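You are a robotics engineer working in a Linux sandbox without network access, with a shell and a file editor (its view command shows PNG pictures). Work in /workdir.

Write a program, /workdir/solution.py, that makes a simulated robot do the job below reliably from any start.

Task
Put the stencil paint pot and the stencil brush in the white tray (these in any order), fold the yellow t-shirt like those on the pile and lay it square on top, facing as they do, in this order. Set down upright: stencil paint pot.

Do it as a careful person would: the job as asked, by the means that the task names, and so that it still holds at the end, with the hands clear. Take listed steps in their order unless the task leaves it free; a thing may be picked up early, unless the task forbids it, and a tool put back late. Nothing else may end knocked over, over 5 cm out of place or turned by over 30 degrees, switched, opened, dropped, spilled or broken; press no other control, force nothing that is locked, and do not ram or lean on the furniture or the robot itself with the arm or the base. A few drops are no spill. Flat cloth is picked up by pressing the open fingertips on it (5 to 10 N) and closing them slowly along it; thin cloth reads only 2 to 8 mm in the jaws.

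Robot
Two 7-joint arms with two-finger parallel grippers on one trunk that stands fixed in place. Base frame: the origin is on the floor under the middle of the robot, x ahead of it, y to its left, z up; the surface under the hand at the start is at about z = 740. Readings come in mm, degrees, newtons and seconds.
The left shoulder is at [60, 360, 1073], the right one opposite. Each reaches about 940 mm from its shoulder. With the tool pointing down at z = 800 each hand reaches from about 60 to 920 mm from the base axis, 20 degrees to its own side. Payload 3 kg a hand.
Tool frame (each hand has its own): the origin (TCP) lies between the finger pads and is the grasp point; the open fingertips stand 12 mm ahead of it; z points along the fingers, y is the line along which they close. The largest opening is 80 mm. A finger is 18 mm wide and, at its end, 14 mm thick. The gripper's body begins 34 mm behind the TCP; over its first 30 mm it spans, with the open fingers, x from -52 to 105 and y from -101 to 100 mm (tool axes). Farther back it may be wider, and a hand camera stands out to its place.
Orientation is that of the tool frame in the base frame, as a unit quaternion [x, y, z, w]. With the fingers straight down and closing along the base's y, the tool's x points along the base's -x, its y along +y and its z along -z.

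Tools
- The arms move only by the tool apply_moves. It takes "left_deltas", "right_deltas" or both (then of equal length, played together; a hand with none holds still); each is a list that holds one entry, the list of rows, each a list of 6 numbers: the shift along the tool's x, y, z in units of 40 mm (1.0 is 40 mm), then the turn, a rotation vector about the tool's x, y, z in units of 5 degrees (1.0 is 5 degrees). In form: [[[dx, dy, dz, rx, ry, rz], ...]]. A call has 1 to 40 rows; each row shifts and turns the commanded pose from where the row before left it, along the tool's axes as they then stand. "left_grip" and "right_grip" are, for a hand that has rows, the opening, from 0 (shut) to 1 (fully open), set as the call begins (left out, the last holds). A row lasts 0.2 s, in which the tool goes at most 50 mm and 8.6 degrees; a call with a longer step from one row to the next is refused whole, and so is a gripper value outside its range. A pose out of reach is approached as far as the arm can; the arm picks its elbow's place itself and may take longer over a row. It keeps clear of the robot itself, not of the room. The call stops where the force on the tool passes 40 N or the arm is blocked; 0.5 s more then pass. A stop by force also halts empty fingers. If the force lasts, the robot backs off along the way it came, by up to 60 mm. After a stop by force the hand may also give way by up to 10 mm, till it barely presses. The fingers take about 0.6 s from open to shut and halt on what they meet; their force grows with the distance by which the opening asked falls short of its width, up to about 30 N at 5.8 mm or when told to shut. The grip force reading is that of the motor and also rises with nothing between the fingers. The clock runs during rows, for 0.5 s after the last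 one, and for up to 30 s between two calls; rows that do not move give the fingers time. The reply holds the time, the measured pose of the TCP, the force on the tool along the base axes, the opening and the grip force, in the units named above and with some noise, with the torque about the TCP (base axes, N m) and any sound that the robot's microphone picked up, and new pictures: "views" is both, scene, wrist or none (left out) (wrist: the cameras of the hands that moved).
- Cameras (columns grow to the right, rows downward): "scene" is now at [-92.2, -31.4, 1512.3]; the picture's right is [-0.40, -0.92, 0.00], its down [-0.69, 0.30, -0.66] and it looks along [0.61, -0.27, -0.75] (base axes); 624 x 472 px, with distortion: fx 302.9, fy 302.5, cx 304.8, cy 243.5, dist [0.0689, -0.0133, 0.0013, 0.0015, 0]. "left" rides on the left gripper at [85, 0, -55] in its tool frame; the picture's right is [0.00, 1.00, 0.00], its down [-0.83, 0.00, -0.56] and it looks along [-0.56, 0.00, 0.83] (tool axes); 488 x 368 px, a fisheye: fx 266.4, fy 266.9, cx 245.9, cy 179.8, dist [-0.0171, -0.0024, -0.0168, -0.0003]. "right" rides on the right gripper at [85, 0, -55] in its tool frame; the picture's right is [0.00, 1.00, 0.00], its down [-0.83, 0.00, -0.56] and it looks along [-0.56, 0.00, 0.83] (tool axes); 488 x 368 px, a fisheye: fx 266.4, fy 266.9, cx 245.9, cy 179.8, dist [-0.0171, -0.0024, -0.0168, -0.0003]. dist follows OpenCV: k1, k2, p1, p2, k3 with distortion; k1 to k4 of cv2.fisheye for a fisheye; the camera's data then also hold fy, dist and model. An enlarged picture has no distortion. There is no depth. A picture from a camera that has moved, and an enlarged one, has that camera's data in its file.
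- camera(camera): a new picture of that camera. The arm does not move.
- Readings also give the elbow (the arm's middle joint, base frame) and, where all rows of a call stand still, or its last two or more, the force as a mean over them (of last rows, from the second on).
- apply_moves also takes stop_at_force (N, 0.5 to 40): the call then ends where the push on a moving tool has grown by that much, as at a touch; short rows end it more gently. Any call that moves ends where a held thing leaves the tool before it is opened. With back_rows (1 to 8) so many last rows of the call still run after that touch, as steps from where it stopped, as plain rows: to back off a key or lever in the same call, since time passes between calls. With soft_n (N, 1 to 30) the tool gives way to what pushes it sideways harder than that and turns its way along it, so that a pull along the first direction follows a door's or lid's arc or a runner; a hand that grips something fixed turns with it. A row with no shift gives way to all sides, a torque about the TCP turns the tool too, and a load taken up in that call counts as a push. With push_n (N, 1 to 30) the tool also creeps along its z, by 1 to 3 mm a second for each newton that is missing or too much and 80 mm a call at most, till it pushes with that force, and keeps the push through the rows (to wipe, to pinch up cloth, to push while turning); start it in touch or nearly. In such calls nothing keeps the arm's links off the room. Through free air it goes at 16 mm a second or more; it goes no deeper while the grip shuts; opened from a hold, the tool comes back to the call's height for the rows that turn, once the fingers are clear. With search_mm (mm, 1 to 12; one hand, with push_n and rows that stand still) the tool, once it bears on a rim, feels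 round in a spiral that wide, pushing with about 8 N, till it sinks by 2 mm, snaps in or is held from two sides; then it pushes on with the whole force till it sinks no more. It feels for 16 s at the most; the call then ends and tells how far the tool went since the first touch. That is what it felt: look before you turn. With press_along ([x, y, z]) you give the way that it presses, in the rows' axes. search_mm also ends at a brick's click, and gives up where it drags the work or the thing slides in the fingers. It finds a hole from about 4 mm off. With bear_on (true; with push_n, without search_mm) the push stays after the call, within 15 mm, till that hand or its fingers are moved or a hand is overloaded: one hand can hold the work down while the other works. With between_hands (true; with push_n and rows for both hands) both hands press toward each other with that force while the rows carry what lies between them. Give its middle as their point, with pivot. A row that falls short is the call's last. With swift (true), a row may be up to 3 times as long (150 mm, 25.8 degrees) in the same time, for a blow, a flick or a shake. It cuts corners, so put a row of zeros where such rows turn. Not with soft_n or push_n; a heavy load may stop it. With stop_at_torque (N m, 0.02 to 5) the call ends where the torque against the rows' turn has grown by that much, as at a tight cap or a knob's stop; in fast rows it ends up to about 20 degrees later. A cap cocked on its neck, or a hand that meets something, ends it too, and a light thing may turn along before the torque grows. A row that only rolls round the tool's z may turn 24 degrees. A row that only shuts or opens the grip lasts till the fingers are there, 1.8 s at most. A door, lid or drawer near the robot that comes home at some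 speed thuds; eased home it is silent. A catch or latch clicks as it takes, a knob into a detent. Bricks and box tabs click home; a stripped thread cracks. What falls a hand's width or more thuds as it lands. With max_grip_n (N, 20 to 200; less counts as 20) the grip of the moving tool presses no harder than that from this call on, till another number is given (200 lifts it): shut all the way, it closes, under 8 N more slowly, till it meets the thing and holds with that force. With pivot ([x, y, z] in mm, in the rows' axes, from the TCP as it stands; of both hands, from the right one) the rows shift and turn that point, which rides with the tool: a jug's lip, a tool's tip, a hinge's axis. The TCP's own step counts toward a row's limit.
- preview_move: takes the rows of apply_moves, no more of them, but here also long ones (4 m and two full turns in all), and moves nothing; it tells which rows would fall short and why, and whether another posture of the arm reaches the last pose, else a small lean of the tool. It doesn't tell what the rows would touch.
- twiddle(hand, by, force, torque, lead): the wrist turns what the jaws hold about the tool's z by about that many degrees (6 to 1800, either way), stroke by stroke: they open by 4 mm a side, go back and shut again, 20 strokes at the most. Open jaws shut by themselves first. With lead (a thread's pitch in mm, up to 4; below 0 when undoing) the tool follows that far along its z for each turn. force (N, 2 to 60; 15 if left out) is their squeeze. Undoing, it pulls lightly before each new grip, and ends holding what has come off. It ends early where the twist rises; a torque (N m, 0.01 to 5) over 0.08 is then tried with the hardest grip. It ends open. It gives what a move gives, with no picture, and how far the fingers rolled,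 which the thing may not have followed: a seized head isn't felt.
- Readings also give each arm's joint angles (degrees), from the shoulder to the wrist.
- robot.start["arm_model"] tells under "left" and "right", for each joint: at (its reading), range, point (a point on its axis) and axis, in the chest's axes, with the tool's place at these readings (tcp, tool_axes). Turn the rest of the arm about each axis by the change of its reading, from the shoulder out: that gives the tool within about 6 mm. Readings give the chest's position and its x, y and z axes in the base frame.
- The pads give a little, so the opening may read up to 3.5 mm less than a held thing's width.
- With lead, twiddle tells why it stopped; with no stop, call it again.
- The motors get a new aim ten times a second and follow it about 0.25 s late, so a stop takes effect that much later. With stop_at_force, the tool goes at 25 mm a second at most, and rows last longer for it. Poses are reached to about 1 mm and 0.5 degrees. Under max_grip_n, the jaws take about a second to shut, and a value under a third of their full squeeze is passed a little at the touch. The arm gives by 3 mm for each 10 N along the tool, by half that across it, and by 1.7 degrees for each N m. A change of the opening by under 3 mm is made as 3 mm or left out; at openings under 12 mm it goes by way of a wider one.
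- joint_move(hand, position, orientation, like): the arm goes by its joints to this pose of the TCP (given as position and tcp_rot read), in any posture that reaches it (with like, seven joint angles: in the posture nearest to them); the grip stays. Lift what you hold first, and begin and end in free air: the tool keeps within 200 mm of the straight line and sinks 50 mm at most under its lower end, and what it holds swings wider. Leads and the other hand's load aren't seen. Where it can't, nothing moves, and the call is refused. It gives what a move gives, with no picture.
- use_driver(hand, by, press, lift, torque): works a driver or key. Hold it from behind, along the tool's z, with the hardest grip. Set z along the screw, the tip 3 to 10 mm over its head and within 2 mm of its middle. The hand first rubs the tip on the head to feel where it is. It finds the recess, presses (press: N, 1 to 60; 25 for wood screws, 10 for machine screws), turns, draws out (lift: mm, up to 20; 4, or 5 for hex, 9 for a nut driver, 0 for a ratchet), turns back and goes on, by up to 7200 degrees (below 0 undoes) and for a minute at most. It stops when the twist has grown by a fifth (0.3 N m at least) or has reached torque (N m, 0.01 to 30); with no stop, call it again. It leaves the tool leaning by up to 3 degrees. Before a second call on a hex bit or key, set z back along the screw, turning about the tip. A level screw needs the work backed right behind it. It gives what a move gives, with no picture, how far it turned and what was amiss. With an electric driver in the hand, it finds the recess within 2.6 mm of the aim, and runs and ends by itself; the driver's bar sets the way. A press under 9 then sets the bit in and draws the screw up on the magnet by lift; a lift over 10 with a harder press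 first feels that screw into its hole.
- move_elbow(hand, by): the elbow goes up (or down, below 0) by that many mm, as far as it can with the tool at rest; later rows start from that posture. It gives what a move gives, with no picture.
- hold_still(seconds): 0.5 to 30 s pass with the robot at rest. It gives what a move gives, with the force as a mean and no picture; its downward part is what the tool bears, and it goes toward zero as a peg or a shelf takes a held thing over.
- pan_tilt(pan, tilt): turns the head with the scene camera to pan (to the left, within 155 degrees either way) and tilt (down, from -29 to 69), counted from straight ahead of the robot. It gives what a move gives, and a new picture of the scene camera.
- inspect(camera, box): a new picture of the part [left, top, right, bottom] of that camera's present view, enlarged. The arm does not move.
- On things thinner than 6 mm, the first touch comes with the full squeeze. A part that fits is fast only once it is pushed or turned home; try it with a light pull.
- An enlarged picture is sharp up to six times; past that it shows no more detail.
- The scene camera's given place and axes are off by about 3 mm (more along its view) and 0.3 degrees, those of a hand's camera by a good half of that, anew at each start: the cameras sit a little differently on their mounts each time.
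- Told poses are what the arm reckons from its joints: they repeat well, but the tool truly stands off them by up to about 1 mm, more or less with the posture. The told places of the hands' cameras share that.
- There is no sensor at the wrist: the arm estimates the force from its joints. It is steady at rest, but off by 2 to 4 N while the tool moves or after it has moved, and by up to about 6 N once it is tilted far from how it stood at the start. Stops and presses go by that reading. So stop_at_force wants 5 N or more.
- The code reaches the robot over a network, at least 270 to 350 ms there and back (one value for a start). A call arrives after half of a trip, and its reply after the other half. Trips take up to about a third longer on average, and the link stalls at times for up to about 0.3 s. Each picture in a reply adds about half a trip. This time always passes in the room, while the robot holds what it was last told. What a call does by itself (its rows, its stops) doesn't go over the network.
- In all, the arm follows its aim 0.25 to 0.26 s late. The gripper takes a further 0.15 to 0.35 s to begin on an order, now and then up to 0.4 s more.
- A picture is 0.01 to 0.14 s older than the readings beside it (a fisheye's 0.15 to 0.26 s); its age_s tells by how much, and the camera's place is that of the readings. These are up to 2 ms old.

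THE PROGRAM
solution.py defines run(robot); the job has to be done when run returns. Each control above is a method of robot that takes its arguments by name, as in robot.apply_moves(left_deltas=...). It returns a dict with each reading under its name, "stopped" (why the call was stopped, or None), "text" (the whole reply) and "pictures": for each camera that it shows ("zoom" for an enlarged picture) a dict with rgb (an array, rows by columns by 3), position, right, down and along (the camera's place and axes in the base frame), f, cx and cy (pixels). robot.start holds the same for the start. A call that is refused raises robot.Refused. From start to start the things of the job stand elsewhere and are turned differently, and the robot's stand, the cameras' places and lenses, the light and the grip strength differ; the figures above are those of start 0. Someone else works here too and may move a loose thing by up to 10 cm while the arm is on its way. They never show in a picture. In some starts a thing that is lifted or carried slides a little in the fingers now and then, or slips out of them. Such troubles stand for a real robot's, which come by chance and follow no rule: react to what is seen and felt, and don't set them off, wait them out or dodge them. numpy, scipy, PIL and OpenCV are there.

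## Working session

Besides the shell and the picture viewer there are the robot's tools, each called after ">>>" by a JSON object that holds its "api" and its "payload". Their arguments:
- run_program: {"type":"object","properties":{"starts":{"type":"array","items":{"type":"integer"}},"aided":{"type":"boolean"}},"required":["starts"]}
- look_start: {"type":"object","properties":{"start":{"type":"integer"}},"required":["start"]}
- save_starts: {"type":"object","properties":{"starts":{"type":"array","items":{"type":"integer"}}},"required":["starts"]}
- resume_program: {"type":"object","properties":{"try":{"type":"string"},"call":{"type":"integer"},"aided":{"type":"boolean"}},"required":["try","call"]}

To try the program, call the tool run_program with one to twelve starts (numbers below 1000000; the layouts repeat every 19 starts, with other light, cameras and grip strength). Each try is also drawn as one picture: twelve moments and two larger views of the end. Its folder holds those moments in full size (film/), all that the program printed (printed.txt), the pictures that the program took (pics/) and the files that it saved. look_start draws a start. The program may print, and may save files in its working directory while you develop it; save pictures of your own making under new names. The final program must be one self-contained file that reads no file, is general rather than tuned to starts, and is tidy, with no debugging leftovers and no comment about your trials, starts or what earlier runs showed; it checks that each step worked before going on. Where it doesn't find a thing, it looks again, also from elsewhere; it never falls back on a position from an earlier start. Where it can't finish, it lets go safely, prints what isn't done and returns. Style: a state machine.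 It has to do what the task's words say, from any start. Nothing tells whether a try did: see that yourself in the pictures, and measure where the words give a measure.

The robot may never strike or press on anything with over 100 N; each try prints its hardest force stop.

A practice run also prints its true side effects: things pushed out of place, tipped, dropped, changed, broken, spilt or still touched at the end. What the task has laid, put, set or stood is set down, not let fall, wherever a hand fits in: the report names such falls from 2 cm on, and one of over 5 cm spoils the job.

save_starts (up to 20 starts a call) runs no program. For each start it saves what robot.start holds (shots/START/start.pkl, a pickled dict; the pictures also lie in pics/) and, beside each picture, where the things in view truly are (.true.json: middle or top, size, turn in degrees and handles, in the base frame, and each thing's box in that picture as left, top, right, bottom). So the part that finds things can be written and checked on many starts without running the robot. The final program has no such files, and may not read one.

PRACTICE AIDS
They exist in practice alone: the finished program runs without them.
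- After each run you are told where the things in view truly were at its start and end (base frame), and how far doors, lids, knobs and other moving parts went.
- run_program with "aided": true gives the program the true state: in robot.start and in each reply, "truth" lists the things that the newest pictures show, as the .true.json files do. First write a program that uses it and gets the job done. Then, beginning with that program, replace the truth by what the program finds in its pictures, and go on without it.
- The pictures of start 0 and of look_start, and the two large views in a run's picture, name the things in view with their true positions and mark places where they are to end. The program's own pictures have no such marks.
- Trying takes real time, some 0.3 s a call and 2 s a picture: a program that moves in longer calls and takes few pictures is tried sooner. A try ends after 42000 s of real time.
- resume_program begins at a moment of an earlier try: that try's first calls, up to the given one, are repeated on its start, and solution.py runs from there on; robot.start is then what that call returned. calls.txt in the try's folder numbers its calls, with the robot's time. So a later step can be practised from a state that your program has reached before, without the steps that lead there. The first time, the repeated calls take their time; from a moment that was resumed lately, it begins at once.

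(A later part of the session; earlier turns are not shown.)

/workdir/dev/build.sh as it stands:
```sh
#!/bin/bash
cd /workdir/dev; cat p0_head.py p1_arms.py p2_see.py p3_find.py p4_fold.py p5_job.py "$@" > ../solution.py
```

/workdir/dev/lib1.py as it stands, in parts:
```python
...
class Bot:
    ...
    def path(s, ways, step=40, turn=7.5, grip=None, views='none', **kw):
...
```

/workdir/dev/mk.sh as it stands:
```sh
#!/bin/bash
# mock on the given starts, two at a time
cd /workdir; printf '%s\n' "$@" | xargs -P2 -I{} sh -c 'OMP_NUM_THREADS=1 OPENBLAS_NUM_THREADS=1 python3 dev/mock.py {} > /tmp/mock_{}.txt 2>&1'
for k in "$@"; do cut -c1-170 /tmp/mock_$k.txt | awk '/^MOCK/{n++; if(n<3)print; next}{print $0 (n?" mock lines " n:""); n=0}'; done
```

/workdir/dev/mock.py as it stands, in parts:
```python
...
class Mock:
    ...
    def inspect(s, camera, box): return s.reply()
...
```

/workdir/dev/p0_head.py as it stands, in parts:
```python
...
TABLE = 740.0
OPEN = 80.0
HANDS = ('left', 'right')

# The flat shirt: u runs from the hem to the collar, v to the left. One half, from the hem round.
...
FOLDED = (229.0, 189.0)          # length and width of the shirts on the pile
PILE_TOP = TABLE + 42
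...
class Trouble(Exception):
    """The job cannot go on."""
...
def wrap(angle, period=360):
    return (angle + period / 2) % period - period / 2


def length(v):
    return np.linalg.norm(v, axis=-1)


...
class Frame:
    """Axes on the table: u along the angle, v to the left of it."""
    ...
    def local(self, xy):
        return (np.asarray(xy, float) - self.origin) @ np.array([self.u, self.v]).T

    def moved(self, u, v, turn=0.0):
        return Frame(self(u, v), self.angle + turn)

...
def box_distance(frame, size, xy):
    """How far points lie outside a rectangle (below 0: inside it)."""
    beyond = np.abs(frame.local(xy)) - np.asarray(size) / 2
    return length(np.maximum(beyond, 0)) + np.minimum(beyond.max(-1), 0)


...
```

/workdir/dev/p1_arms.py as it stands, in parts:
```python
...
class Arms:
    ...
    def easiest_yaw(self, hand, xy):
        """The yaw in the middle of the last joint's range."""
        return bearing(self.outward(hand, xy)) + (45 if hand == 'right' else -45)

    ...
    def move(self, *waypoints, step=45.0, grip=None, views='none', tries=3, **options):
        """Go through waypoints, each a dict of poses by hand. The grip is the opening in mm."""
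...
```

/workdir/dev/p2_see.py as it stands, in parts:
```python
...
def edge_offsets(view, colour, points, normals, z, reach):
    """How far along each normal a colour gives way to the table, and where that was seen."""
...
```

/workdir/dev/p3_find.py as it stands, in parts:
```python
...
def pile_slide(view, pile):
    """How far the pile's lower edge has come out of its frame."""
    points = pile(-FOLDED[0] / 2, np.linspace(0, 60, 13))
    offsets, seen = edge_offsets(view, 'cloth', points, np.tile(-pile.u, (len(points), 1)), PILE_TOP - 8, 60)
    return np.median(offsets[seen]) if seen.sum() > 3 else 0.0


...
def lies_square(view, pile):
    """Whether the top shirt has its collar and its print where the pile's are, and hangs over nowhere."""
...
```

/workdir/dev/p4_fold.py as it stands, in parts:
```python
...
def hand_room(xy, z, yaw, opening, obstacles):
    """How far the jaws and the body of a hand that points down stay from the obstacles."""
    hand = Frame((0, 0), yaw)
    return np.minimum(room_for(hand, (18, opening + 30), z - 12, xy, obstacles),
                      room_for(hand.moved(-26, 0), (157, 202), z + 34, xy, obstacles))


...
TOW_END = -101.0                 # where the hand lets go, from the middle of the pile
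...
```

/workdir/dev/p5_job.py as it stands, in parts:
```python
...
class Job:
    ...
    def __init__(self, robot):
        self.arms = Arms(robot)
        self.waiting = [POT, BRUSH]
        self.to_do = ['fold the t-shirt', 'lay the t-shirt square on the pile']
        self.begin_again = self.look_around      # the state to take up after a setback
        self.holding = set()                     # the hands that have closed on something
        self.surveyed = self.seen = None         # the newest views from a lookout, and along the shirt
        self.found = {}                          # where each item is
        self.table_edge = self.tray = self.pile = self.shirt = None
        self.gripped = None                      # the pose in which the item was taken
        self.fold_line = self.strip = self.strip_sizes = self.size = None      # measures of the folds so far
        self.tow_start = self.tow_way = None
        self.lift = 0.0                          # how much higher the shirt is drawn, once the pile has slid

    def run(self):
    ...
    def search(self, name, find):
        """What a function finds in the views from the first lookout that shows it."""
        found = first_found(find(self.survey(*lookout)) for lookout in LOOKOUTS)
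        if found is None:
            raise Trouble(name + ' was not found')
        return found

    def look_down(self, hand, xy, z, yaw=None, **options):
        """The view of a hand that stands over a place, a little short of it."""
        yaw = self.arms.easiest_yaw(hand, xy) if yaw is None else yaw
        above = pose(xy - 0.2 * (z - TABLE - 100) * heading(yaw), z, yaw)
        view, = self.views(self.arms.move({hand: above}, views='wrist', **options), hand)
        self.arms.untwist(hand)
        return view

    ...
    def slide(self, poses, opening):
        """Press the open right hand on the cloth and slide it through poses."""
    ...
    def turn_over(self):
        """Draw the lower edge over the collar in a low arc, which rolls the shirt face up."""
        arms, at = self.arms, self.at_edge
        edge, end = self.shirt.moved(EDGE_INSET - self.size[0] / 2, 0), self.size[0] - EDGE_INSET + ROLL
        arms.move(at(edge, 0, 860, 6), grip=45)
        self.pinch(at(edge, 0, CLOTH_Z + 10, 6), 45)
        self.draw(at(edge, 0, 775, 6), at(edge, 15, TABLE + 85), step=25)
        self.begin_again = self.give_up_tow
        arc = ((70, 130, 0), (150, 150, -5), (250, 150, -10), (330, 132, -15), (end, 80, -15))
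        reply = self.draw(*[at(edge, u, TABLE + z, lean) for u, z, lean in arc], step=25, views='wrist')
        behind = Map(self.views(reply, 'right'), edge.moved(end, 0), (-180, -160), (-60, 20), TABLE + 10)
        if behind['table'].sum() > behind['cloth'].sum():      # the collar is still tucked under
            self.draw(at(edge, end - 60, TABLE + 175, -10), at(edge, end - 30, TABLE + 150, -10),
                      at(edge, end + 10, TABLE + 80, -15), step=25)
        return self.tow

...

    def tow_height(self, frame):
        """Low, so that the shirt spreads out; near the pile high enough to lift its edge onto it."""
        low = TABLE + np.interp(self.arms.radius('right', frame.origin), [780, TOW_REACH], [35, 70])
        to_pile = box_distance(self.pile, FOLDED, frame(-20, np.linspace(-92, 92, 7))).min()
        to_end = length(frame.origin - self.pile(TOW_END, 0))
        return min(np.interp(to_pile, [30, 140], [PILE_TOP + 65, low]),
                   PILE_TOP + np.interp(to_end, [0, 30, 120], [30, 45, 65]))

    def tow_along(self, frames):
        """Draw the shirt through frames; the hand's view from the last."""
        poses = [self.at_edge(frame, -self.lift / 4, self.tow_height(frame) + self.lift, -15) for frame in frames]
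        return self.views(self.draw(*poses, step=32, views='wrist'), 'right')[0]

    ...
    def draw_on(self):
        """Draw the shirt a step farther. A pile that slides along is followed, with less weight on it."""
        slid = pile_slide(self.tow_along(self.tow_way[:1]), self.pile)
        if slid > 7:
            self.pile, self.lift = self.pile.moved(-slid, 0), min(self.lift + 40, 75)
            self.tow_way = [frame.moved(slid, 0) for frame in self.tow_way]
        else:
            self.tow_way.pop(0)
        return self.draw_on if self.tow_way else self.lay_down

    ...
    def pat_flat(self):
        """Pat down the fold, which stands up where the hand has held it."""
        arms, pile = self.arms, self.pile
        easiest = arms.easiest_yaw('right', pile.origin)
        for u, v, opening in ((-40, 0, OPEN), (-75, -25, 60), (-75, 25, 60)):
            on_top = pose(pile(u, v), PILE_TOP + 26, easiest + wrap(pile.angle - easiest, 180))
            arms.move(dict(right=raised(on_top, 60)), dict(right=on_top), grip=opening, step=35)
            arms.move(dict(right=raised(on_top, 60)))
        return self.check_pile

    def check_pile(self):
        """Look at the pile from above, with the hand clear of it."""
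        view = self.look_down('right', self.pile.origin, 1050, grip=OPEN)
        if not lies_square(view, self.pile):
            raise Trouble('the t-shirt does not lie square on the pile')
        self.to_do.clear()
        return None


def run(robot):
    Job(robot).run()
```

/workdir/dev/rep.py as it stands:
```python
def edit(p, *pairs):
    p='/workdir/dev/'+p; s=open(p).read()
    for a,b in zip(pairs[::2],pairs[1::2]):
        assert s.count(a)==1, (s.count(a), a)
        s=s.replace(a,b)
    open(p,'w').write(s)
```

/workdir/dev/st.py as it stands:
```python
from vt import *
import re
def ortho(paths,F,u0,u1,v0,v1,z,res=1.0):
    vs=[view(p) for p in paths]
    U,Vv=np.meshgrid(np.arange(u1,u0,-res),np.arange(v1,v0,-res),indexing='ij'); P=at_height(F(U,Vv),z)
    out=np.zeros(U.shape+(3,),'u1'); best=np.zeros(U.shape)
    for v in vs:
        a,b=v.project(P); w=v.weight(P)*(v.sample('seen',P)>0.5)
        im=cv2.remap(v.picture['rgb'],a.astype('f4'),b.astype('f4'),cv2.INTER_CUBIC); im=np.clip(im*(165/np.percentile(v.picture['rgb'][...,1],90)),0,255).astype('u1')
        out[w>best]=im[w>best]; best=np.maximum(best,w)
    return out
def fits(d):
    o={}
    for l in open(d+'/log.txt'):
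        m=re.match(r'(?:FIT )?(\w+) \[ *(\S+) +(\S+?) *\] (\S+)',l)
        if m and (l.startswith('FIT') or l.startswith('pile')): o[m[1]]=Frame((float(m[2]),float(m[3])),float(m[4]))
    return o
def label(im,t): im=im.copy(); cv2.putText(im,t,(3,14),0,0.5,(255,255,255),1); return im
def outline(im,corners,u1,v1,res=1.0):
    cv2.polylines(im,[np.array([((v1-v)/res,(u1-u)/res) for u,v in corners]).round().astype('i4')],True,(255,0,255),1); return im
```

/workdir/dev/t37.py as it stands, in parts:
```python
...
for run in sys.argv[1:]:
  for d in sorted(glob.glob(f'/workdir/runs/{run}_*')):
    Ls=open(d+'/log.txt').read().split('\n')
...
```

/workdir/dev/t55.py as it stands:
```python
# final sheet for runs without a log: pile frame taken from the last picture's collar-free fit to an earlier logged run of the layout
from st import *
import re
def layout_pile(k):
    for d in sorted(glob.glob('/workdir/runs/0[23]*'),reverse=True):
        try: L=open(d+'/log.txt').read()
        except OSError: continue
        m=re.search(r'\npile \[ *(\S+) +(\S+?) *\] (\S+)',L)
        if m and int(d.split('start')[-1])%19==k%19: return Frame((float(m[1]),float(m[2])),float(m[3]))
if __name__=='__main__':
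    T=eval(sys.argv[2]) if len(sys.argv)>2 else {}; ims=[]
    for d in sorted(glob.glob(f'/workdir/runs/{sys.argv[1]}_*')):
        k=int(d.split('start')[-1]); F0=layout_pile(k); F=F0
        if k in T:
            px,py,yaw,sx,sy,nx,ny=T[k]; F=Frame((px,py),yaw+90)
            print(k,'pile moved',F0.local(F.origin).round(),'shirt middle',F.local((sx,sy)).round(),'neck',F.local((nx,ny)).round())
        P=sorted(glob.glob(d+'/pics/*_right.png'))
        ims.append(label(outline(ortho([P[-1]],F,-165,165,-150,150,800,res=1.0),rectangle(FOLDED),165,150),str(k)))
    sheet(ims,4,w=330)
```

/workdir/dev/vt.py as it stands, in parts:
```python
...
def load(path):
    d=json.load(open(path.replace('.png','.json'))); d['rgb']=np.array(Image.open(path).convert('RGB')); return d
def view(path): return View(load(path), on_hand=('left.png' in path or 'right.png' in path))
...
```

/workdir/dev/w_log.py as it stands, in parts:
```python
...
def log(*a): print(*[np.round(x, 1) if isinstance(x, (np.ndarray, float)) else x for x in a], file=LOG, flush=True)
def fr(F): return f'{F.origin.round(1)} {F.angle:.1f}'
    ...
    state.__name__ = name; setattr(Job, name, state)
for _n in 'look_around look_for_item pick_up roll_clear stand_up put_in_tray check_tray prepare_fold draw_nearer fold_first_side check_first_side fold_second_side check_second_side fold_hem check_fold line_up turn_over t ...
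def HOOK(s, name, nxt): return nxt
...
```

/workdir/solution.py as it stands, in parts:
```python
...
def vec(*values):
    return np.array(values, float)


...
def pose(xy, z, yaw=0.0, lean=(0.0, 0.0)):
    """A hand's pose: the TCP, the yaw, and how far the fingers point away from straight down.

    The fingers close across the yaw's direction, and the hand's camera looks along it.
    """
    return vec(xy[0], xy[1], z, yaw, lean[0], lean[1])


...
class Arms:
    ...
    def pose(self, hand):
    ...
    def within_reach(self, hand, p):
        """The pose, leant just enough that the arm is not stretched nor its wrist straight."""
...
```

View /tmp/m.png

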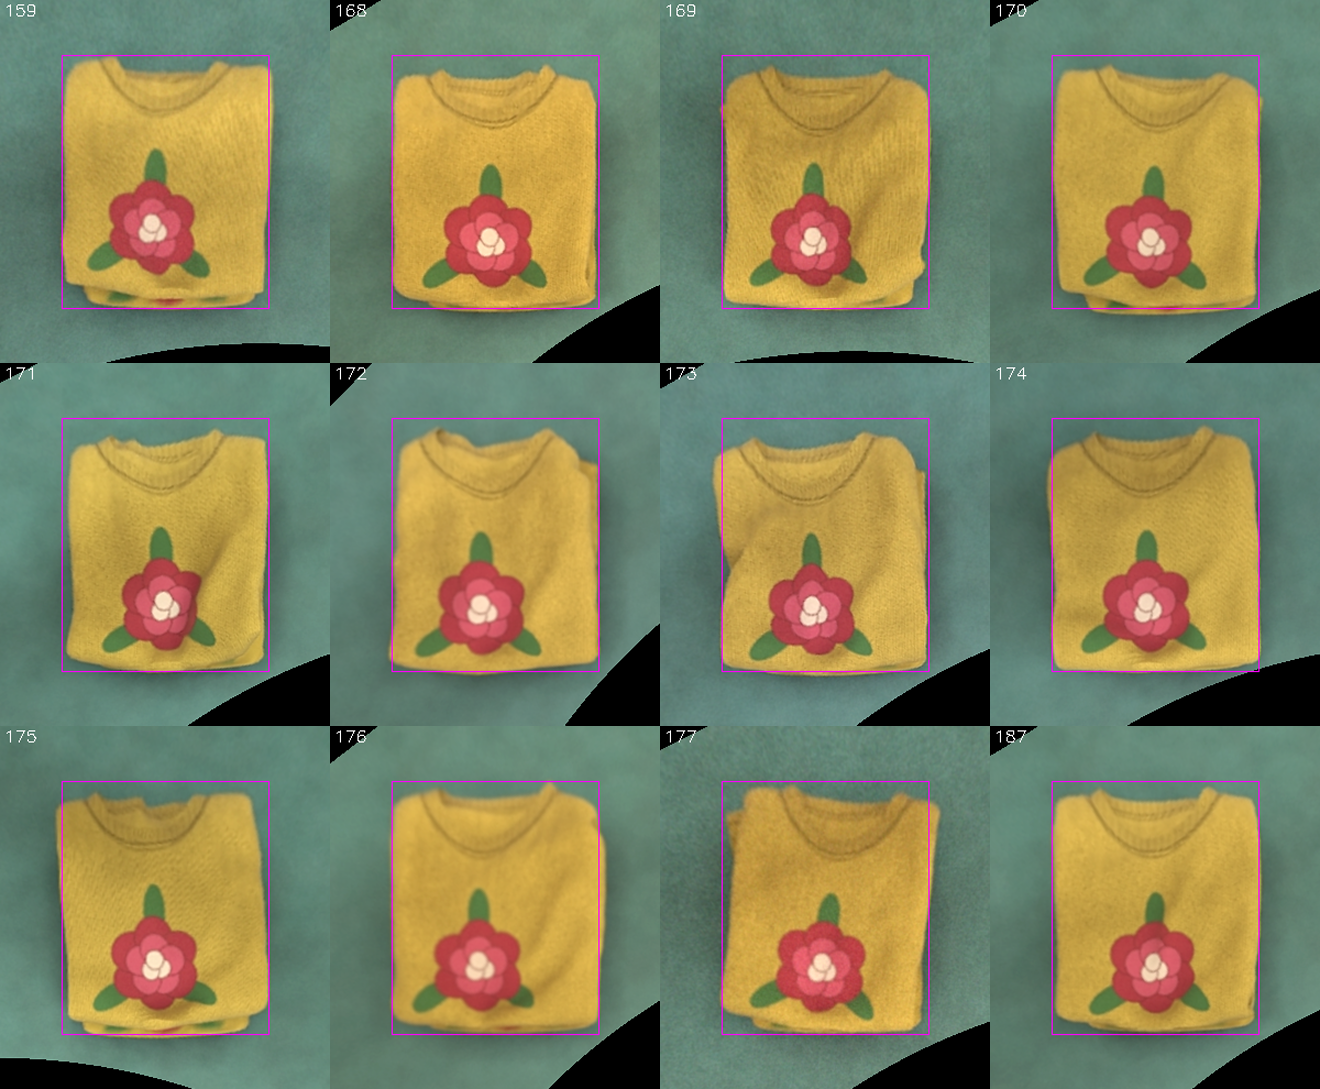

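```bash
cd /workdir/runs; for r in 027 028 029 030 031; do echo == $r; for d in ${r}_*; do k=${d##*start}; echo -n "$k L$((k%19)) "; grep -E '^NECK end' $d/log.txt | sed 's/.*pile/pile/' | tr '\n' ' '; grep '^pile' $d/log.txt | sed -n '1p;$p' | tr '\n' ' '; grep SLID $d/log.txt | awk '{printf "%s ", $2}'; echo; done; done
```

```text
== 027
157 L5 NECK end hand [-32.6 -27.5] 1049.3 -50.6 centre [-9.2 -6.7] neck [104.9 -16.4] 783.0 top 811.0 pile [ 625.4 -533.2] -11.4 pile [ 625.4 -533.2] -11.4 
158 L6 NECK end hand [-37.3 -18.9] 1049.0 -62.9 centre [-12.6   2.5] neck [105.2  -8.4] 786.0 top 815.0 pile [ 729.7 -766.4] -13.4 pile [ 729.7 -766.4] -13.4 
159 L7 NECK end hand [-41.6  -4.8] 1049.3 -83.5 centre [ 2.6 -4.9] neck [109.2   1. ] 774.0 top 822.0 pile [ 527.8 -644.5] 7.1 pile [ 527.8 -644.5] 7.1 
160 L8 pile [ 616.6 -685.2] -6.2 pile [ 616.6 -685.2] -6.2 
161 L9 pile [ 694.  -670.2] 34.4 pile [ 694.  -670.2] 34.4 
162 L10 NECK end hand [-39.9  12.2] 1049.6 -107.4 centre [-1.  -6.1] neck [111.5 -10.1] 780.0 top 816.0 pile [ 556.5 -646.4] 32.5 pile [ 556.5 -646.4] 32.5 
163 L11 pile [ 625.7 -635.7] 14.4 pile [ 625.7 -635.7] 14.4 
164 L12 NECK end hand [-42.8  -5.2] 1050.1 -83.7 centre [-12.4  -8.8] neck [106.7  -9.4] 783.0 top 825.0 pile [ 710.  -667.5] 13.3 pile [ 710.  -667.5] 13.3 
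165 L13 pile [ 607.3 -712.9] -24.4 pile [ 607.3 -712.9] -24.4 
166 L14 pile [ 535.5 -632.4] 28.4 pile [ 535.5 -632.4] 28.4 
167 L15 pile [ 691.9 -691.2] 17.7 pile [ 691.9 -691.2] 17.7 
168 L16 pile [ 620.  -657.8] -15.3 pile [ 620.  -657.8] -15.3 
== 028
159 L7 NECK end hand [-41.3  -4.7] 1048.8 -83.2 centre [ 0.3 -3. ] neck [113.1  -2.6] 778.0 top 816.0 pile [ 527.4 -644.1] 6.9 pile [ 527.4 -644.1] 6.9 -1.0 0.0 0.0 
168 L16 NECK end hand [-35.2 -22.8] 1049.2 -57.7 centre [-9.6  0. ] neck [104.6   3.1] 783.0 top 822.0 pile [ 620.2 -657.5] -15.2 pile [ 620.2 -657.5] -15.2 3.0 4.0 4.0 
169 L17 NECK end hand [-41.7  -1.4] 1049.2 -88.0 centre [-12.6  -0.9] neck [104.8  -1.7] 783.0 top 839.0 pile [ 687.7 -655.3] 17.8 pile [ 687.7 -655.3] 17.8 0.5 2.0 2.0 
170 L18 NECK end hand [-36.1 -20.6] 1049.6 -60.2 centre [-6.2 -4.3] neck [106.   -8.3] 781.0 top 818.0 pile [ 584.3 -517.9] -1.5 pile [ 584.3 -517.9] -1.5 2.0 4.0 5.0 
171 L0 NECK end hand [-37.6 -18.9] 1049.8 -61.9 centre [-9.1 -2.8] neck [102.6   8.5] 783.0 top 835.0 pile [ 575.5 -801.1] -23.4 pile [ 575.5 -801.1] -23.4 -4.0 -3.0 0.0 
172 L1 NECK end hand [-29.4 -30.8] 1050.6 -43.9 centre [-14.5   1.6] neck [99.6  5.3] 783.0 top 814.0 pile [ 543.3 -586.8] -26.2 pile [ 543.3 -586.8] -26.2 0.0 0.0 1.0 
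173 L2 NECK end hand [-35.  -21.9] 1049.7 -59.3 centre [-16.2   4.3] neck [99.6 16.5] 783.0 top 825.0 pile [ 611.5 -665.3] -14.9 pile [ 611.5 -665.3] -14.9 2.0 3.0 4.0 
174 L3 NECK end hand [-39.5 -14.9] 1049.7 -70.0 centre [-13.7   1.7] neck [103.2   6.1] 783.0 top 818.0 pile [ 784.6 -736.3] -2.7 pile [ 784.6 -736.3] -2.7 0.0 2.0 1.0 
175 L4 NECK end hand [-40.5   8.9] 1050.0 -102.2 centre [-2.7  1.3] neck [104.9  17.8] 783.0 top 814.0 pile [ 692.  -724.9] 27.3 pile [ 692.  -724.9] 27.3 -2.0 0.0 1.0 
176 L5 NECK end hand [-33.7 -26.4] 1050.7 -51.6 centre [-5.6 -0.9] neck [110.4   4.6] 781.0 top 820.0 pile [ 627.6 -536.1] -10.7 pile [ 627.6 -536.1] -10.7 2.0 3.0 4.0 
177 L6 NECK end hand [-37.6 -19.1] 1050.6 -62.5 centre [-6.9 -5.5] neck [105.5 -19.8] 783.0 top 818.0 pile [ 732.  -764.2] -13.5 pile [ 732.  -764.2] -13.5 -3.0 -2.0 -2.0 
187 L16 NECK end hand [-35.3 -22.2] 1050.4 -57.5 centre [-5.6 -0.5] neck [108.6   3.4] 783.0 top 823.0 pile [ 619.5 -659.1] -15.6 pile [ 619.5 -659.1] -15.6 -5.0 -3.0 -2.0 
== 029
188 L17 pile [ 683. -658.] 17.4 pile [ 683. -658.] 17.4 -4.0 -3.0 -1.0 
189 L18 NECK end hand [-35.8 -20.4] 1050.6 -61.0 centre [-16.8  -2.1] neck [104.2  -4.1] 783.0 top 813.0 pile [ 584.4 -517.3] -1.4 pile [ 544.9 -516.3] -1.4 5.0 18.0 21.5 1.0 
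190 L0 NECK end hand [-37.4 -18.6] 1049.8 -62.9 centre [-23.1  -2.2] neck [93.3 -3.1] 783.0 top 816.0 pile [ 572.2 -800.9] -22.8 pile [ 572.2 -800.9] -22.8 -4.5 -3.0 -2.0 
191 L1 pile [ 544.9 -586.4] -25.7 pile [ 544.9 -586.4] -25.7 -1.0 0.0 1.0 
192 L2 NECK end hand [-36.1 -21.4] 1050.9 -58.7 centre [-5.8  0.1] neck [114.2   0.3] 779.0 top 814.0 pile [ 613.6 -664.6] -15.0 pile [ 613.6 -664.6] -15.0 -2.0 -1.0 0.0 
193 L3 pile [ 781.7 -737.3] -2.8 pile [ 781.7 -737.3] -2.8 -1.0 0.0 -1.0 
194 L4 NECK end hand [-41.3   8.3] 1050.2 -103.1 centre [-4.7 -1.7] neck [116.6   5.1] 780.0 top 812.0 pile [ 691.2 -726.4] 26.9 pile [ 681.4 -731.3] 26.9 11.0 1.0 1.0 1.0 
195 L5 pile [ 627.2 -532. ] -11.1 pile [ 627.2 -532. ] -11.1 -4.5 -2.0 -1.0 
196 L6 pile [ 735.7 -765.5] -13.8 pile [ 735.7 -765.5] -13.8 -1.0 0.0 1.0 
197 L7 pile [ 525.6 -644.6] 7.5 pile [ 525.6 -644.6] 7.5 -4.0 -3.0 -2.0 
198 L8 NECK end hand [-39.6 -14.5] 1050.8 -69.4 centre [-9.9 -1.6] neck [113.2   3.3] 782.0 top 814.0 pile [ 616.1 -685.5] -6.0 pile [ 616.1 -685.5] -6.0 -6.0 -5.0 -4.0 
199 L9 NECK end hand [-39.8  12.8] 1049.9 -107.1 centre [-11.6   7.5] neck [108.5  19.5] 781.0 top 811.0 pile [ 694.9 -669.5] 34.6 pile [ 681.7 -678.6] 34.6 2.0 16.0 1.0 2.0 
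== 030
200 L10 pile [-1.8 -2.7] [ 5.1 -1.2] pile [ 554.1 -643.7] 32.5 pile [ 554.1 -643.7] 32.5 -2.5 -2.0 -2.0 -2.0 -2.0 -2.0 
201 L11 pile [-8.4  0.6] [10.7 10. ] pile [ 627.2 -636.4] 15.2 pile [ 627.2 -636.4] 15.2 -6.0 0.0 2.0 2.0 3.0 4.0 
202 L12 pile [-5.1 -0.9] [16.7  8.4] pile [ 708.5 -664.1] 13.4 pile [ 700.7 -666. ] 13.4 8.0 0.0 3.0 3.0 3.0 3.0 3.0 
203 L13 pile [-1.8 -5.9] [4.3 2.4] pile [ 611.1 -711.4] -24.2 pile [ 611.1 -711.4] -24.2 -4.0 -4.0 -4.0 -4.0 -3.0 -2.0 
204 L14 pile [-6.5 -1.4] [14.2  1.1] pile [ 535.8 -635. ] 28.4 pile [ 527.  -639.7] 28.4 6.0 10.0 3.0 3.0 4.0 5.0 5.0 
205 L15 pile [-1.7 -0.5] [11.4  8. ] pile [ 689.5 -690. ] 17.2 pile [ 689.5 -690. ] 17.2 -2.0 -2.0 -2.0 -1.0 -1.0 0.0 
206 L16 pile [-10.5  -1.6] [7.4 1.2] pile [ 619.6 -660.2] -15.2 pile [ 619.6 -660.2] -15.2 7.0 7.0 7.0 7.0 7.0 7.0 
207 L17 pile [-3.  -0.9] [9.6 5.5] pile [ 685.6 -654.2] 18.0 pile [ 685.6 -654.2] 18.0 0.0 0.0 0.0 0.0 0.0 0.0 
208 L18 pile [-0.1 -1.7] [10.8  0.6] pile [ 582.2 -520.3] -1.3 pile [ 582.2 -520.3] -1.3 -5.0 -5.0 -4.0 -3.0 -3.0 0.0 
209 L0 pile [-2.7 -0.9] [4.1 6.2] pile [ 574.9 -803.2] -22.3 pile [ 574.9 -803.2] -22.3 1.0 1.0 1.0 2.0 2.0 2.0 
212 L3 pile [ 784.9 -736.5] -2.6 pile [ 776.9 -736.2] -2.6 0.0 2.0 2.0 2.0 2.0 8.0 7.0 
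215 L6 pile [-2.9 -2.8] [ 7.1 -1.5] pile [ 732.5 -766.9] -13.1 pile [ 732.5 -766.9] -13.1 0.0 1.0 1.0 0.0 1.0 0.0 
== 031
221 L12 pile [-2.1  2.8] [11.4 11.9] pile [ 709.7 -668.3] 13.7 pile [ 709.7 -668.3] 13.7 1.0 1.0 1.0 1.0 1.0 1.0 
227 L18 pile [-1.4 -2.4] [ 8.5 -0.2] pile [ 584.5 -519.6] -1.6 pile [ 584.5 -519.6] -1.6 -4.0 -4.0 -3.0 -3.0 -2.0 -2.0 
228 L0 pile [-1.8 -3.4] [5.9 4.2] pile [ 574.  -800.6] -22.5 pile [ 574.  -800.6] -22.5 -3.5 -3.0 -3.0 -2.0 -2.0 -1.0 
231 L3 pile [-1.7 -1.8] [ 8.3 -0.4] pile [ 782.8 -735.3] -2.4 pile [ 782.8 -735.3] -2.4 0.0 0.0 0.0 0.0 0.0 -1.0 
234 L6 pile [-1.2 -1.8] [ 8.8 -0.5] pile [ 730.6 -767.5] -13.3 pile [ 730.6 -767.5] -13.3 0.0 1.0 2.0 2.0 1.0 1.0 
250 L3 pile [-3.2 -2.7] [ 7.8 -1.1] pile [ 783.3 -734.5] -2.8 pile [ 783.3 -734.5] -2.8 0.0 0.0 0.0 0.0 1.0 0.0 
253 L6 pile [-8.1 -8.7] [ 7.3 -4. ] pile [ 731.9 -764.4] -13.3 pile [ 731.9 -764.4] -13.3 0.0 1.5 1.0 1.0 1.0 1.0 
269 L3 pile [-1.8 -3.6] [ 9.1 -2.1] pile [ 782.  -733.5] -2.7 pile [ 782.  -733.5] -2.7 0.0 0.0 0.0 0.0 0.0 0.0 
272 L6 pile [-2.7 -1.9] [ 7.2 -0.5] pile [ 732.1 -767.8] -13.7 pile [ 732.1 -767.8] -13.7 0.0 0.0 0.0 0.0 1.0 1.0 
288 L3 pile [-2.3 -5.7] [ 7.7 -4.3] pile [ 783.5 -731.4] -2.6 pile [ 783.5 -731.4] -2.6 0.0 -2.0 -1.0 -1.0 -1.0 -1.0 
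291 L6 pile [-1.3 -4. ] [ 8.6 -2.7] pile [ 731.2 -765.4] -13.1 pile [ 731.2 -765.4] -13.1 0.0 -1.0 -1.0 -1.0 -1.0 -1.0 
307 L3 pile [-5.6 -2.3] [ 4.4 -0.8] pile [ 786.7 -735. ] -2.9 pile [ 786.7 -735. ] -2.9 0.0 0.0 0.0 1.0 2.0 2.0 
```

```bash
cd /workdir/dev; cat > /tmp/a.py <<'E'
import sys; sys.path.insert(0,'/workdir')
from solution import *
class A(Arms):
    def __init__(s): s.shoulder={'right':vec(60,-360,1073)}
a=A()
for r in (320,340,360,380,400,430,460,500):
    print(r,[a.within_reach('right',pose((60+r,-360),z,0,(15,0)))[4].round(1) for z in (779,812,860,900)])
E
python3 /tmp/a.py; python3 - <<'E'
import pickle,glob
s=pickle.load(open(sorted(glob.glob('/workdir/shots/*/start.pkl'))[0],'rb'))
print(s['arm_model']['right']['range'], s['arm_model']['right']['at'])
E
grep -h -A4 "STATE lay_down" ../runs/028_start172/log.txt ../runs/031_start227/log.txt; cat h_items.py | head -20; cat ../shots/0/pics/*right.true.json 2>/dev/null | head -60
```

```text
320 [np.float64(-2.2), np.float64(2.2), np.float64(9.8), np.float64(15.0)]
340 [np.float64(-1.0), np.float64(3.0), np.float64(10.0), np.float64(15.0)]
360 [np.float64(0.2), np.float64(4.0), np.float64(10.5), np.float64(15.0)]
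380 [np.float64(1.2), np.float64(5.0), np.float64(11.0), np.float64(15.0)]
400 [np.float64(2.5), np.float64(6.0), np.float64(11.8), np.float64(15.0)]
430 [np.float64(4.2), np.float64(7.5), np.float64(12.8), np.float64(15.0)]
460 [np.float64(6.2), np.float64(9.2), np.float64(14.0), np.float64(15.0)]
500 [np.float64(8.8), np.float64(11.5), np.float64(15.0), np.float64(15.0)]
[[-164.0, 164.0], [-99.0, 99.0], [-164.0, 164.0], [6.0, 174.0], [-164.0, 164.0], [-33.0, 179.0], [-209.0, 119.0]] [-5.83, -13.99, -0.25, 135.32, -0.1, 58.68, -6.08]
STATE lay_down
   88 apply t 227.5 w3031 | r 457 -544 812 -116 7 -4 F-1.9 gap 3.8 q [  9  16 -25  40   8] el [-371 1355] 
   89 apply t 228.9 w3110 | r 457 -544 812 -116 7 -4 F-1.9 gap 29.8 q [  9  16 -25  40   8] el [-371 1355] 
   90 apply t 231.4 w3161 | r 459 -545 950 -116 -0 0 F-1.6 gap 29.8 q [ 26 -12 -52 -14  42] el [-425 1393] 
   91 joint t 234.8 w3167 | r 460 -544 950 -116 0 -0 F-2.0 gap 29.8 q [-29  -8   4   1  40] el [-374 1397] 
--
STATE lay_down
   94 apply t 250.2 w4659 | r 484 -517 811 -92 10 1 F0.8 gap 3.8 q [  1  16 -15  46  11] el [-378 1353] 
   95 apply t 251.7 w4724 | r 483 -516 811 -92 10 1 F0.5 gap 29.8 q [  1  16 -15  46  11] el [-378 1354] 
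   96 apply t 253.3 w4764 | r 483 -518 950 -92 0 0 F-1.0 gap 29.8 q [ 13  -7 -34  -6  40] el [-398 1395] 
   97 joint t 255.4 w4768 | r 483 -518 950 -92 0 0 F-0.1 gap 29.8 q [-18  -6  -2   0  40] el [-379 1396] 
def HOOK(s, name, nxt):
    return None if nxt == s.prepare_fold else nxt
{"time_s": 0.0, "things": [{"name": "stencil paint pot", "centre": [577.0, 27.0, 766.0], "size": [42.0, 42.0, 52.0], "yaw": 112.0, "tilt": 0, "foot_top_z": [740.0, 792.0], "box": [455, 122, 485, 155]}, {"name": "white tray inside", "top": [755.0, 33.0, 744.0], "size": [136.0, 116.0], "yaw": -117.0}, {"name": "stencil brush", "centre": [429.0, -153.0, 782.0], "size": [27.0, 27.0, 84.0], "yaw": -145.0, "tilt": 0, "foot_top_z": [740.0, 824.0], "box": [400, 27, 448, 60]}, {"name": "yellow t-shirt", "centre": [659.0, -396.0, 742.0], "corners": [[423.0, -236.0, 742.0], [432.0, -569.0, 742.0], [781.0, -645.0, 743.0], [767.0, -140.0, 743.0]], "top_z": 748.0, "own_corners": [[423.0, -236.0, 742.0], [432.0, -569.0, 742.0], [781.0, -645.0, 743.0], [767.0, -140.0, 743.0]], "lies_open": 1.0, "neck": [862.0, -390.0, 742.0], "box": [121, 24, 380, 247]}, {"name": "white tray", "centre": [755.0, 33.0, 760.0], "size": [150.0, 130.0, 40.0], "yaw": -117.0, "tilt": 0, "foot_top_z": [740.0, 780.0], "box": [404, 172, 473, 246]}]}
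```

```bash
cd /workdir/dev; cat > t57.py <<'E'
# overhang at the pile's lower edge in the last picture, against the first measured pile frame
from t55 import *
for run in sys.argv[1:]:
    out=[]
    for d in sorted(glob.glob(f'/workdir/runs/{run}_*')):
        k=int(d.split('start')[-1]); F=None
        try:
            m=re.search(r'\npile \[ *(\S+) +(\S+?) *\] (\S+)',open(d+'/log.txt').read()); F=Frame((float(m[1]),float(m[2])),float(m[3]))
        except OSError: F=layout_pile(k)
        v=view(sorted(glob.glob(d+'/pics/*_right.png'))[-1])
        P=F(-FOLDED[0]/2,np.linspace(-60,60,13)); o,s=edge_offsets(v,'cloth',P,np.tile(-F.u,(13,1)),PILE_TOP-8,60)
        out.append(f'{k}:{pile_slide(v,F):.0f}'); 
        if pile_slide(v,F)>6: print(k,np.where(s,o,np.nan).round())
    print(run,*out)
E
python3 t57.py 028 029 030 031 032; sed -n '/^def edge_offsets/,/^class Fit/p' p2_see.py p3_find.py
```

```text
170 [3. 4. 5. 6. 7. 7. 7. 8. 7. 7. 7. 6. 5.]
028 159:0 168:5 169:0 170:7 171:1 172:5 173:5 174:1 175:3 176:1 177:0 187:-1
188 [ 5.  6.  8. 11. 12. 13. 14. 13. 12. 10.  9.  7.  6.]
189 [49. 49. 49. 50. 49. 46. 46. 48. 49. 51. 48. 47. 45.]
190 [ 9. 11. 11. 13. 14. 16. 16. 16. 15. 15. 14. 13. 12.]
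191 [ 0.  1.  3.  5.  6.  7.  8. 10. 10.  8.  6.  5.  3.]
193 [nan nan nan nan nan nan 29. 31. 32. 33. 35. 36. 36.]
194 [ 8.  9. 10. 11. 12. 14. 14. 16. 14. 13. 12. 12. 10.]
195 [12. 14. 16. 16. 16. 16. 16. 14. 14. 14. 14. 13. 13.]
198 [ 0.  2.  4.  5.  7.  9. 10. 10.  9.  8.  5.  3.  1.]
199 [15. 16. 17. 18. 19. 19. 21. 23. 23. 23. 23. 23. 23.]
029 188:10 189:48 190:15 191:8 192:1 193:33 194:13 195:14 196:0 197:-1 198:8 199:23
202 [20. 22. 23. 24. 25. 26. 26. 27. 27. 25. 23. 21. 20.]
204 [ 9. 10. 12. 13. 14. 15. 15. 16. 16. 16. 17. 15. 15.]
206 [6. 6. 7. 8. 8. 9. 9. 9. 9. 8. 7. 6. 6.]
208 [ 0.  2.  4.  6.  8. 12. 14. 16. 15. 15. 15. 15. 14.]
212 [ 0.  1.  4.  6.  7.  8. 10. 12. 15. 17. 18. 20. 21.]
215 [ 5.  6.  7.  9.  9. 10. 10. 11. 11.  9.  8.  6.  4.]
030 200:1 201:5 202:25 203:5 204:16 205:2 206:8 207:4 208:15 209:0 212:17 215:9
227 [ 5.  6.  7. 10. 11. 13. 14. 14. 13. 13. 11.  9.  7.]
228 [-2.  1.  2.  5.  7.  8.  9. 11. 11.  9.  7.  5.  4.]
231 [nan nan 12. 14. 16. 16. 17. 18. 17. 14. 12.  9.  9.]
234 [-1.  0.  1.  3.  6.  7.  8.  9.  8.  8.  6.  5.  4.]
250 [ 4.  5.  6.  8.  9. 10. 11. 12. 11. 11. 10.  9.  9.]
031 221:4 227:13 228:9 231:14 234:8 250:11 253:4 269:2 272:3 288:5 291:5 307:0
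320 [57. 57. 57. 57. 56. 55. 55. 54. 55. 56. 56. 55. 54.]
321 [12. 12. 12. 13. 14. 16. 15. 15. 13. 11. 11.  9.  8.]
322 [12. 14. 15. 16. 17. 18. 20. 21. 21. 22. 19. 17. 17.]
323 [13. 13. 14. 14. 14. 14. 14. 13. 15. 15. 14. 13. 12.]
324 [-1.  2.  5.  7.  9. 10. 10. 11. 12. 11. 10.  9.  8.]
326 [nan nan 16. 16. 16. 17. 17. 17. 17. 16. 15. 14. 12.]
327 [ 3.  3.  5.  6.  8.  9. 10. 12. 10.  9.  8.  7.  7.]
328 [30. 33. 35. 34. 32. 33. 35. 38. 39. 39. 38. 37. 36.]
330 [ 1.  3.  5.  7.  8. 10. 11. 11. 11. 11. 11. 10.  9.]
032 320:55 321:11 322:20 323:14 324:11 325:4 326:16 327:9 328:38 329:2 330:11 331:4
def edge_offsets(view, colour, points, normals, z, reach):
    """How far along each normal a colour gives way to the table, and where that was seen."""
    steps = np.arange(-reach - 8, reach + 8.5)
    line = at_height(points[:, None] + steps[:, None] * normals[:, None], z)
    inner = ndimage.uniform_filter1d(view.sample(colour, line), 7, axis=1)[:, 4:-12]
    outer = ndimage.uniform_filter1d(view.sample('table', line), 7, axis=1)[:, 12:-4]
    score = inner + outer - 0.1 * np.abs(steps[8:-8]) / reach
    best = score.argmax(1)
    return steps[8:-8][best], (np.minimum(inner, outer)[np.arange(len(best)), best] > 0.55)


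class Fit:
```

```bash
cd /workdir/dev; python3 - <<'E'
from rep import edit
import inspect; print(inspect.getsource(edit))
E
cp p5_job.py old/p5_job_032.py; cp p4_fold.py old/p4_fold_032.py; cp p3_find.py old/p3_find_032.py
python3 - <<'E'
s=open('p5_job.py').read()
def rep(a,b):
    global s
    assert s.count(a)==1,a
    s=s.replace(a,b)
rep("""        self.tow_start = self.tow_way = None
        self.lift = 0.0                          # how much higher the shirt is drawn, once the pile has slid
""","""        self.tow_start = self.tow_way = None
        self.slid = self.lift = 0.0              # how far the pile's top has slid; how much higher the shirt is drawn
""")
rep('''        """Draw the shirt a step farther. A pile that slides along is followed, with less weight on it."""
        slid = pile_slide(self.tow_along(self.tow_way[:1]), self.pile)
        if slid > 7:
            self.pile, self.lift = self.pile.moved(-slid, 0), min(self.lift + 40, 75)
            self.tow_way = [frame.moved(slid, 0) for frame in self.tow_way]
        else:
''','''        """Draw the shirt a step farther. A pile that slides along is followed, with less weight on it."""
        slid = pile_slide(self.tow_along(self.tow_way[:1]), self.pile)
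        if slid > 7:
            self.pile, self.slid = self.pile.moved(-slid, 0), self.slid + slid
            self.lift = min(self.lift + 40, 75) if self.slid > 12 else 0.0
            self.tow_way = [frame.moved(slid, 0) for frame in self.tow_way]
        else:
''')
rep('''    def check_pile(self):
        """Look at the pile from above, with the hand clear of it."""
        view = self.look_down('right', self.pile.origin, 1050, grip=OPEN)
        if not lies_square(view, self.pile):
            raise Trouble('the t-shirt does not lie square on the pile')
        self.to_do.clear()
        return None
''','''    def check_pile(self):
        """Look at the pile from above, with the hand clear of it."""
        view = self.look_down('right', self.pile.origin, 1050, grip=OPEN)
        slid = self.slid + pile_slide(view, self.pile)
        self.pile, self.slid = self.pile.moved(self.slid, 0), 0.0
        if slid > 18:
            self.pile, self.slid = self.pile.moved(-slid, 0), slid
            return self.push_back
        if not lies_square(view, self.pile):
            raise Trouble('the t-shirt does not lie square on the pile')
        self.to_do.clear()
        return None

    def push_back(self):
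        """Push the top of the pile, with the shirt on it, by its lower edge back to where it lay."""
        arms = self.arms

        def at(u, z):
            return dict(right=pose(self.pile(u - FOLDED[0] / 2 - FINGER_WIDTH / 2, 0), z, self.pile.angle))

        arms.move(at(-15, PILE_TOP + 90), at(-15, PILE_TOP), step=30, grip=OPEN)
        arms.move(at(self.slid - 3, PILE_TOP), step=6)
        arms.move(at(self.slid - 20, PILE_TOP + 5), at(self.slid - 20, PILE_TOP + 120), step=25)
        self.pile, self.slid = self.pile.moved(self.slid, 0), 0.0
        return self.check_pile
''')
open('p5_job.py','w').write(s)
s=open('p0_head.py').read()
rep("OPEN = 80.0\n","OPEN = 80.0\nFINGER_WIDTH = 18.0\n")
open('p0_head.py','w').write(s)
s=open('p4_fold.py').read()
rep("(18, opening + 30)","(FINGER_WIDTH, opening + 30)")
open('p4_fold.py','w').write(s)
E
cat > x7.py <<'E'
def piles(s, tag):
    log('PILES', tag, *[f"{s.home.local(x['centre'][:2]).round(1)} {wrap(x['yaw']+90-s.home.angle, 180):.0f}" for n, x in sorted(TRUTH.items()) if 'folded' in n], 'slid', s.slid)
def induce(s, d):
    p, a = s.pile, s.arms
    y = a.easiest_yaw('right', p.origin); y += wrap(p.angle-y, 90)
    a.move(dict(right=pose(p(-30, 0), PILE_TOP+120, y)))
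    s.slide([pose(p(-30, 0), PILE_TOP+18, y), pose(p(-30-d, 0), PILE_TOP+18, y)], opening=OPEN)
def HOOK(s, name, nxt):
    if name == 'look_around': return s.prepare_fold
    if name == 'prepare_fold':
        s.home = s.pile; log('pile', fr(s.pile)); piles(s, 'start'); induce(s, 30+START % 4*10); return s.check_pile
    if name == 'check_pile': piles(s, 'check')
    return nxt
E
sed -i 's/pat_flat check_pile/pat_flat check_pile push_back/' w_log.py; ./build.sh w_log.py x7.py; cat mock.py | head -60
```

```text
def edit(p, *pairs):
    p='/workdir/dev/'+p; s=open(p).read()
    for a,b in zip(pairs[::2],pairs[1::2]):
        assert s.count(a)==1, (s.count(a), a)
        s=s.replace(a,b)
    open(p,'w').write(s)

"""Kinematic stand-in for the robot: follows rows, checks limits, draws flat pictures."""
import sys, os, pickle, copy, numpy as np, cv2, runpy
from scipy.spatial.transform import Rotation as Rot
sys.path.insert(0,'/workdir/dev')
import kin, vt
from lay import L
class Refused(Exception): pass
class Mock:
    Refused = Refused
    def __init__(s, k):
        s.start = pickle.load(open(f'/workdir/shots/{k%19}/start.pkl','rb')); s.T = copy.deepcopy(L[k%19])
        s.T.setdefault('folded yellow t-shirt1', dict(name='folded yellow t-shirt', centre=[650,-700,771], yaw=-90))
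        s.start['truth'] = list(s.T.values()); s.st = {k: v for k, v in s.start.items() if k != 'pictures'}
        s.p = {h: np.array(s.st[h+'_position'], float) for h in vt.HANDS}; s.R = {h: Rot.from_quat(s.st[h+'_tcp_rot']).as_matrix() for h in vt.HANDS}
        s.q = {h: s.st[h+'_joint angles'] for h in vt.HANDS}; s.n = 0; s.held = {}; s.stage = 0
        s.shirt = vt.tframe(s.T['yellow t-shirt']).place(vt.SHIRT); s.scene = s.start['pictures']['scene']; s.flower = None
        s.pos = {n: np.array(s.T[n]['centre'][:2]+[740.]) for n in ('stencil brush', 'stencil paint pot')}
    def pic(s, c):
        p = dict(s.scene if c == 'scene' else s.start['pictures'][c])
        if c != 'scene':
            R = s.R[c]; p.update(position=s.p[c]+R@[85,0,-55], right=R@[0,1,0], down=R@[-.829,0,-.559], along=R@[-.559,0,.829])
        im = np.zeros_like(p['rgb']); im[:] = (150,140,120); p['rgb'] = im; v = vt.View.__new__(vt.View); v.picture = p; v.position = np.array(p['position'])
        def fill(P3, col, hull=False):
            a, b = v.project(P3); ok = a > -900; q = np.stack([a, b], -1)[ok]
            if len(q) < 3: return
            q = (q*16).astype('i4'); cv2.fillPoly(im, [cv2.convexHull(q) if hull else q], col, shift=4)
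        def poly(c, z): return vt.at_height(vt.along_outline(c)[0], z)
        for x in range(230, 1130, 100):
            for y in range(-1180, 500, 100): fill(poly([(x,y+102),(x+102,y+102),(x+102,y),(x,y)], 740), (70,105,95))
        fill(poly(s.shirt, 743), (180,150,45))
        t = s.T['folded yellow t-shirt1']; F = vt.Frame(t['centre'][:2], t['yaw']+90); c_ = F.place(vt.folded(*vt.FOLDED))
        fill(poly(c_, 762), (180,150,45)); ring = np.array([vt.heading(a) for a in range(0, 360, 15)])
        fill(vt.at_height(F(-66, 0)+40*ring, 782), (170,55,60))
        if s.flower is not None: fill(vt.at_height(s.flower+40*ring, 800), (170,55,60))
        t = s.T['white tray']; c_ = vt.Frame(t['centre'][:2], t['yaw']).place(vt.rectangle(vt.TRAY)); fill(np.r_[poly(c_, 741), poly(c_, 780)], (190,180,162), True)
        for n, r, h, col in (('stencil brush', 13, 84, (150,105,65)), ('stencil paint pot', 21, 52, (160,45,45))):
            q = s.pos[n]; fill(np.r_[vt.at_height(q[:2]+r*ring, q[2]), vt.at_height(q[:2]+r*ring, q[2]+h)], col, True)
        return p
    def reply(s, cams=()):
        s.n += 1
        for h in vt.HANDS: s.st.update({h+'_position': s.p[h].round(1).tolist(), h+'_tcp_rot': Rot.from_matrix(s.R[h]).as_quat().tolist(), h+'_joint angles': np.round(s.q[h]).tolist(), h+'_elbow': kin.fk(h, s.q[h])[2][3].round().tolist()})
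        for n in s.pos: s.T[n]['centre'][:2] = s.pos[n][:2].tolist()
        return dict(s.st, stopped=None, text='', pictures={c: s.pic(c) for c in cams}, truth=list(s.T.values()))
    def pan_tilt(s, pan, tilt):
        a = np.r_[np.cos(np.radians(tilt))*vt.heading(pan), -np.sin(np.radians(tilt))]; r = np.r_[vt.heading(pan-90), 0]
        s.st['head pan, tilt'] = [pan, tilt]; s.scene = dict(s.scene, along=a, right=r, down=np.cross(a, r)); return s.reply(['scene'])
    def camera(s, camera): return s.reply([camera])
    def joint_move(s, hand, position, orientation, like):
        s.p[hand] = np.array(position, float); s.R[hand] = Rot.from_quat(orientation).as_matrix(); old = np.round(s.q[hand])
        s.q[hand], e = kin.ik(hand, like, s.p[hand], s.R[hand], it=100); s.st['t'] += 2
        if os.environ.get('V'): print('joint_move', s.n+1, hand, old, np.round(s.q[hand]), 'err %.0f' % e)
        return s.reply()
    def hold_still(s, seconds): return s.reply()
    def inspect(s, camera, box): return s.reply()
    def release(s, h):
        w = s.held.pop(h, None)
        if w in s.pos: s.pos[w][2] = 744
        if w != 'cloth' or 'cloth' in s.held.values(): return
        s.stage += 1; l, r = s.p['left'][:2], s.p['right'][:2]; P = s.prog
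        if s.stage == 1: s.G = vt.Frame(l, vt.bearing(r-l)).moved(-18, 62); s.shirt = s.G.place(P['one_side_folded'](88, 90))
```

```bash
cd /workdir/dev; cp old/p5_job_032.py p5_job.py; python3 - <<'E'
from rep import edit
edit('p5_job.py',"""        self.lift = 0.0                          # how much higher the shirt is drawn, once the pile has slid
""","""        self.slid = 0.0                          # how far the top of the pile has been drawn along
        self.lift = 0.0                          # how much higher the shirt is drawn for that
""",
'''    def tow_height(self, frame):
''','''    def top_of_pile(self):
        return self.pile.moved(-self.slid, 0)

    def tow_height(self, frame):
''',
'''        to_pile = box_distance(self.pile, FOLDED, frame(-20, np.linspace(-92, 92, 7))).min()
        to_end = length(frame.origin - self.pile(TOW_END, 0))
''','''        to_pile = box_distance(self.pile, FOLDED, frame(-20, np.linspace(-92, 92, 7))).min()
        to_end = length(frame.origin - self.top_of_pile()(TOW_END, 0))
''',
'''        slid = pile_slide(self.tow_along(self.tow_way[:1]), self.pile)
        if slid > 7:
            self.pile, self.lift = self.pile.moved(-slid, 0), min(self.lift + 40, 75)
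''','''        slid = pile_slide(self.tow_along(self.tow_way[:1]), self.top_of_pile())
        if slid > 7:
            self.slid += slid
            self.lift = min(self.lift + 40, 75) if self.slid > 12 else 0.0
''',
'''        arms, at = self.arms, self.at_edge
        end = Frame(self.pile(TOW_END, 0), self.tow_start.angle + wrap(self.pile.angle - self.tow_start.angle) - 180)
''','''        arms, at, pile = self.arms, self.at_edge, self.top_of_pile()
        end = Frame(pile(TOW_END, 0), self.tow_start.angle + wrap(pile.angle - self.tow_start.angle) - 180)
''',
'''        arms, pile = self.arms, self.pile
        easiest''','''        arms, pile = self.arms, self.top_of_pile()
        easiest''',
'''        view = self.look_down('right', self.pile.origin, 1050, grip=OPEN)
        if not lies_square(view, self.pile):
            raise Trouble('the t-shirt does not lie square on the pile')
        self.to_do.clear()
        return None
''','''        view = self.look_down('right', self.top_of_pile().origin, 1050, grip=OPEN)
        self.slid += pile_slide(view, self.top_of_pile())
        if self.slid > 18:
            return self.push_back
        if not lies_square(view, self.pile):
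            raise Trouble('the t-shirt does not lie square on the pile')
        self.to_do.clear()
        return None

    def push_back(self):
        """Push the top of the pile, with the shirt on it, by its lower edge back to where it lay."""
        arms, edge = self.arms, self.pile.moved(-FOLDED[0] / 2 - FINGER_WIDTH / 2, 0)

        def at(u, dz=0):
            return dict(right=pose(edge(u, 0), PILE_TOP + dz, edge.angle))

        arms.move(at(-self.slid - 15, 90), at(-self.slid - 15), grip=OPEN, step=30)
        arms.move(at(-3), step=6)
        self.slid = 0.0
        arms.move(at(-20, 5), at(-20, 120), step=25)
        return self.check_pile
''')
E
./build.sh w_log.py x7.py; ./mk.sh 1 3; cat ../log.txt 2>/dev/null | tail -20; grep -n "log.txt\|chdir" mock.py
```

```text
Stopping: the t-shirt does not lie square on the pile
Not done: put the stencil paint pot in the tray; put the stencil brush in the tray; fold the t-shirt; lay the t-shirt square on the pile
start 1 calls 12 t 20 elbow y (348, 2, 1388) z (1332, 6, 'right')
Stopping: the t-shirt does not lie square on the pile
Not done: put the stencil paint pot in the tray; put the stencil brush in the tray; fold the t-shirt; lay the t-shirt square on the pile
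start 3 calls 11 t 21 elbow y (347, 11, 1398) z (1120, 5, 'right')
100:        d = f'/tmp/mock/x_start{k}'; os.makedirs(d, exist_ok=True); os.chdir(d)
```

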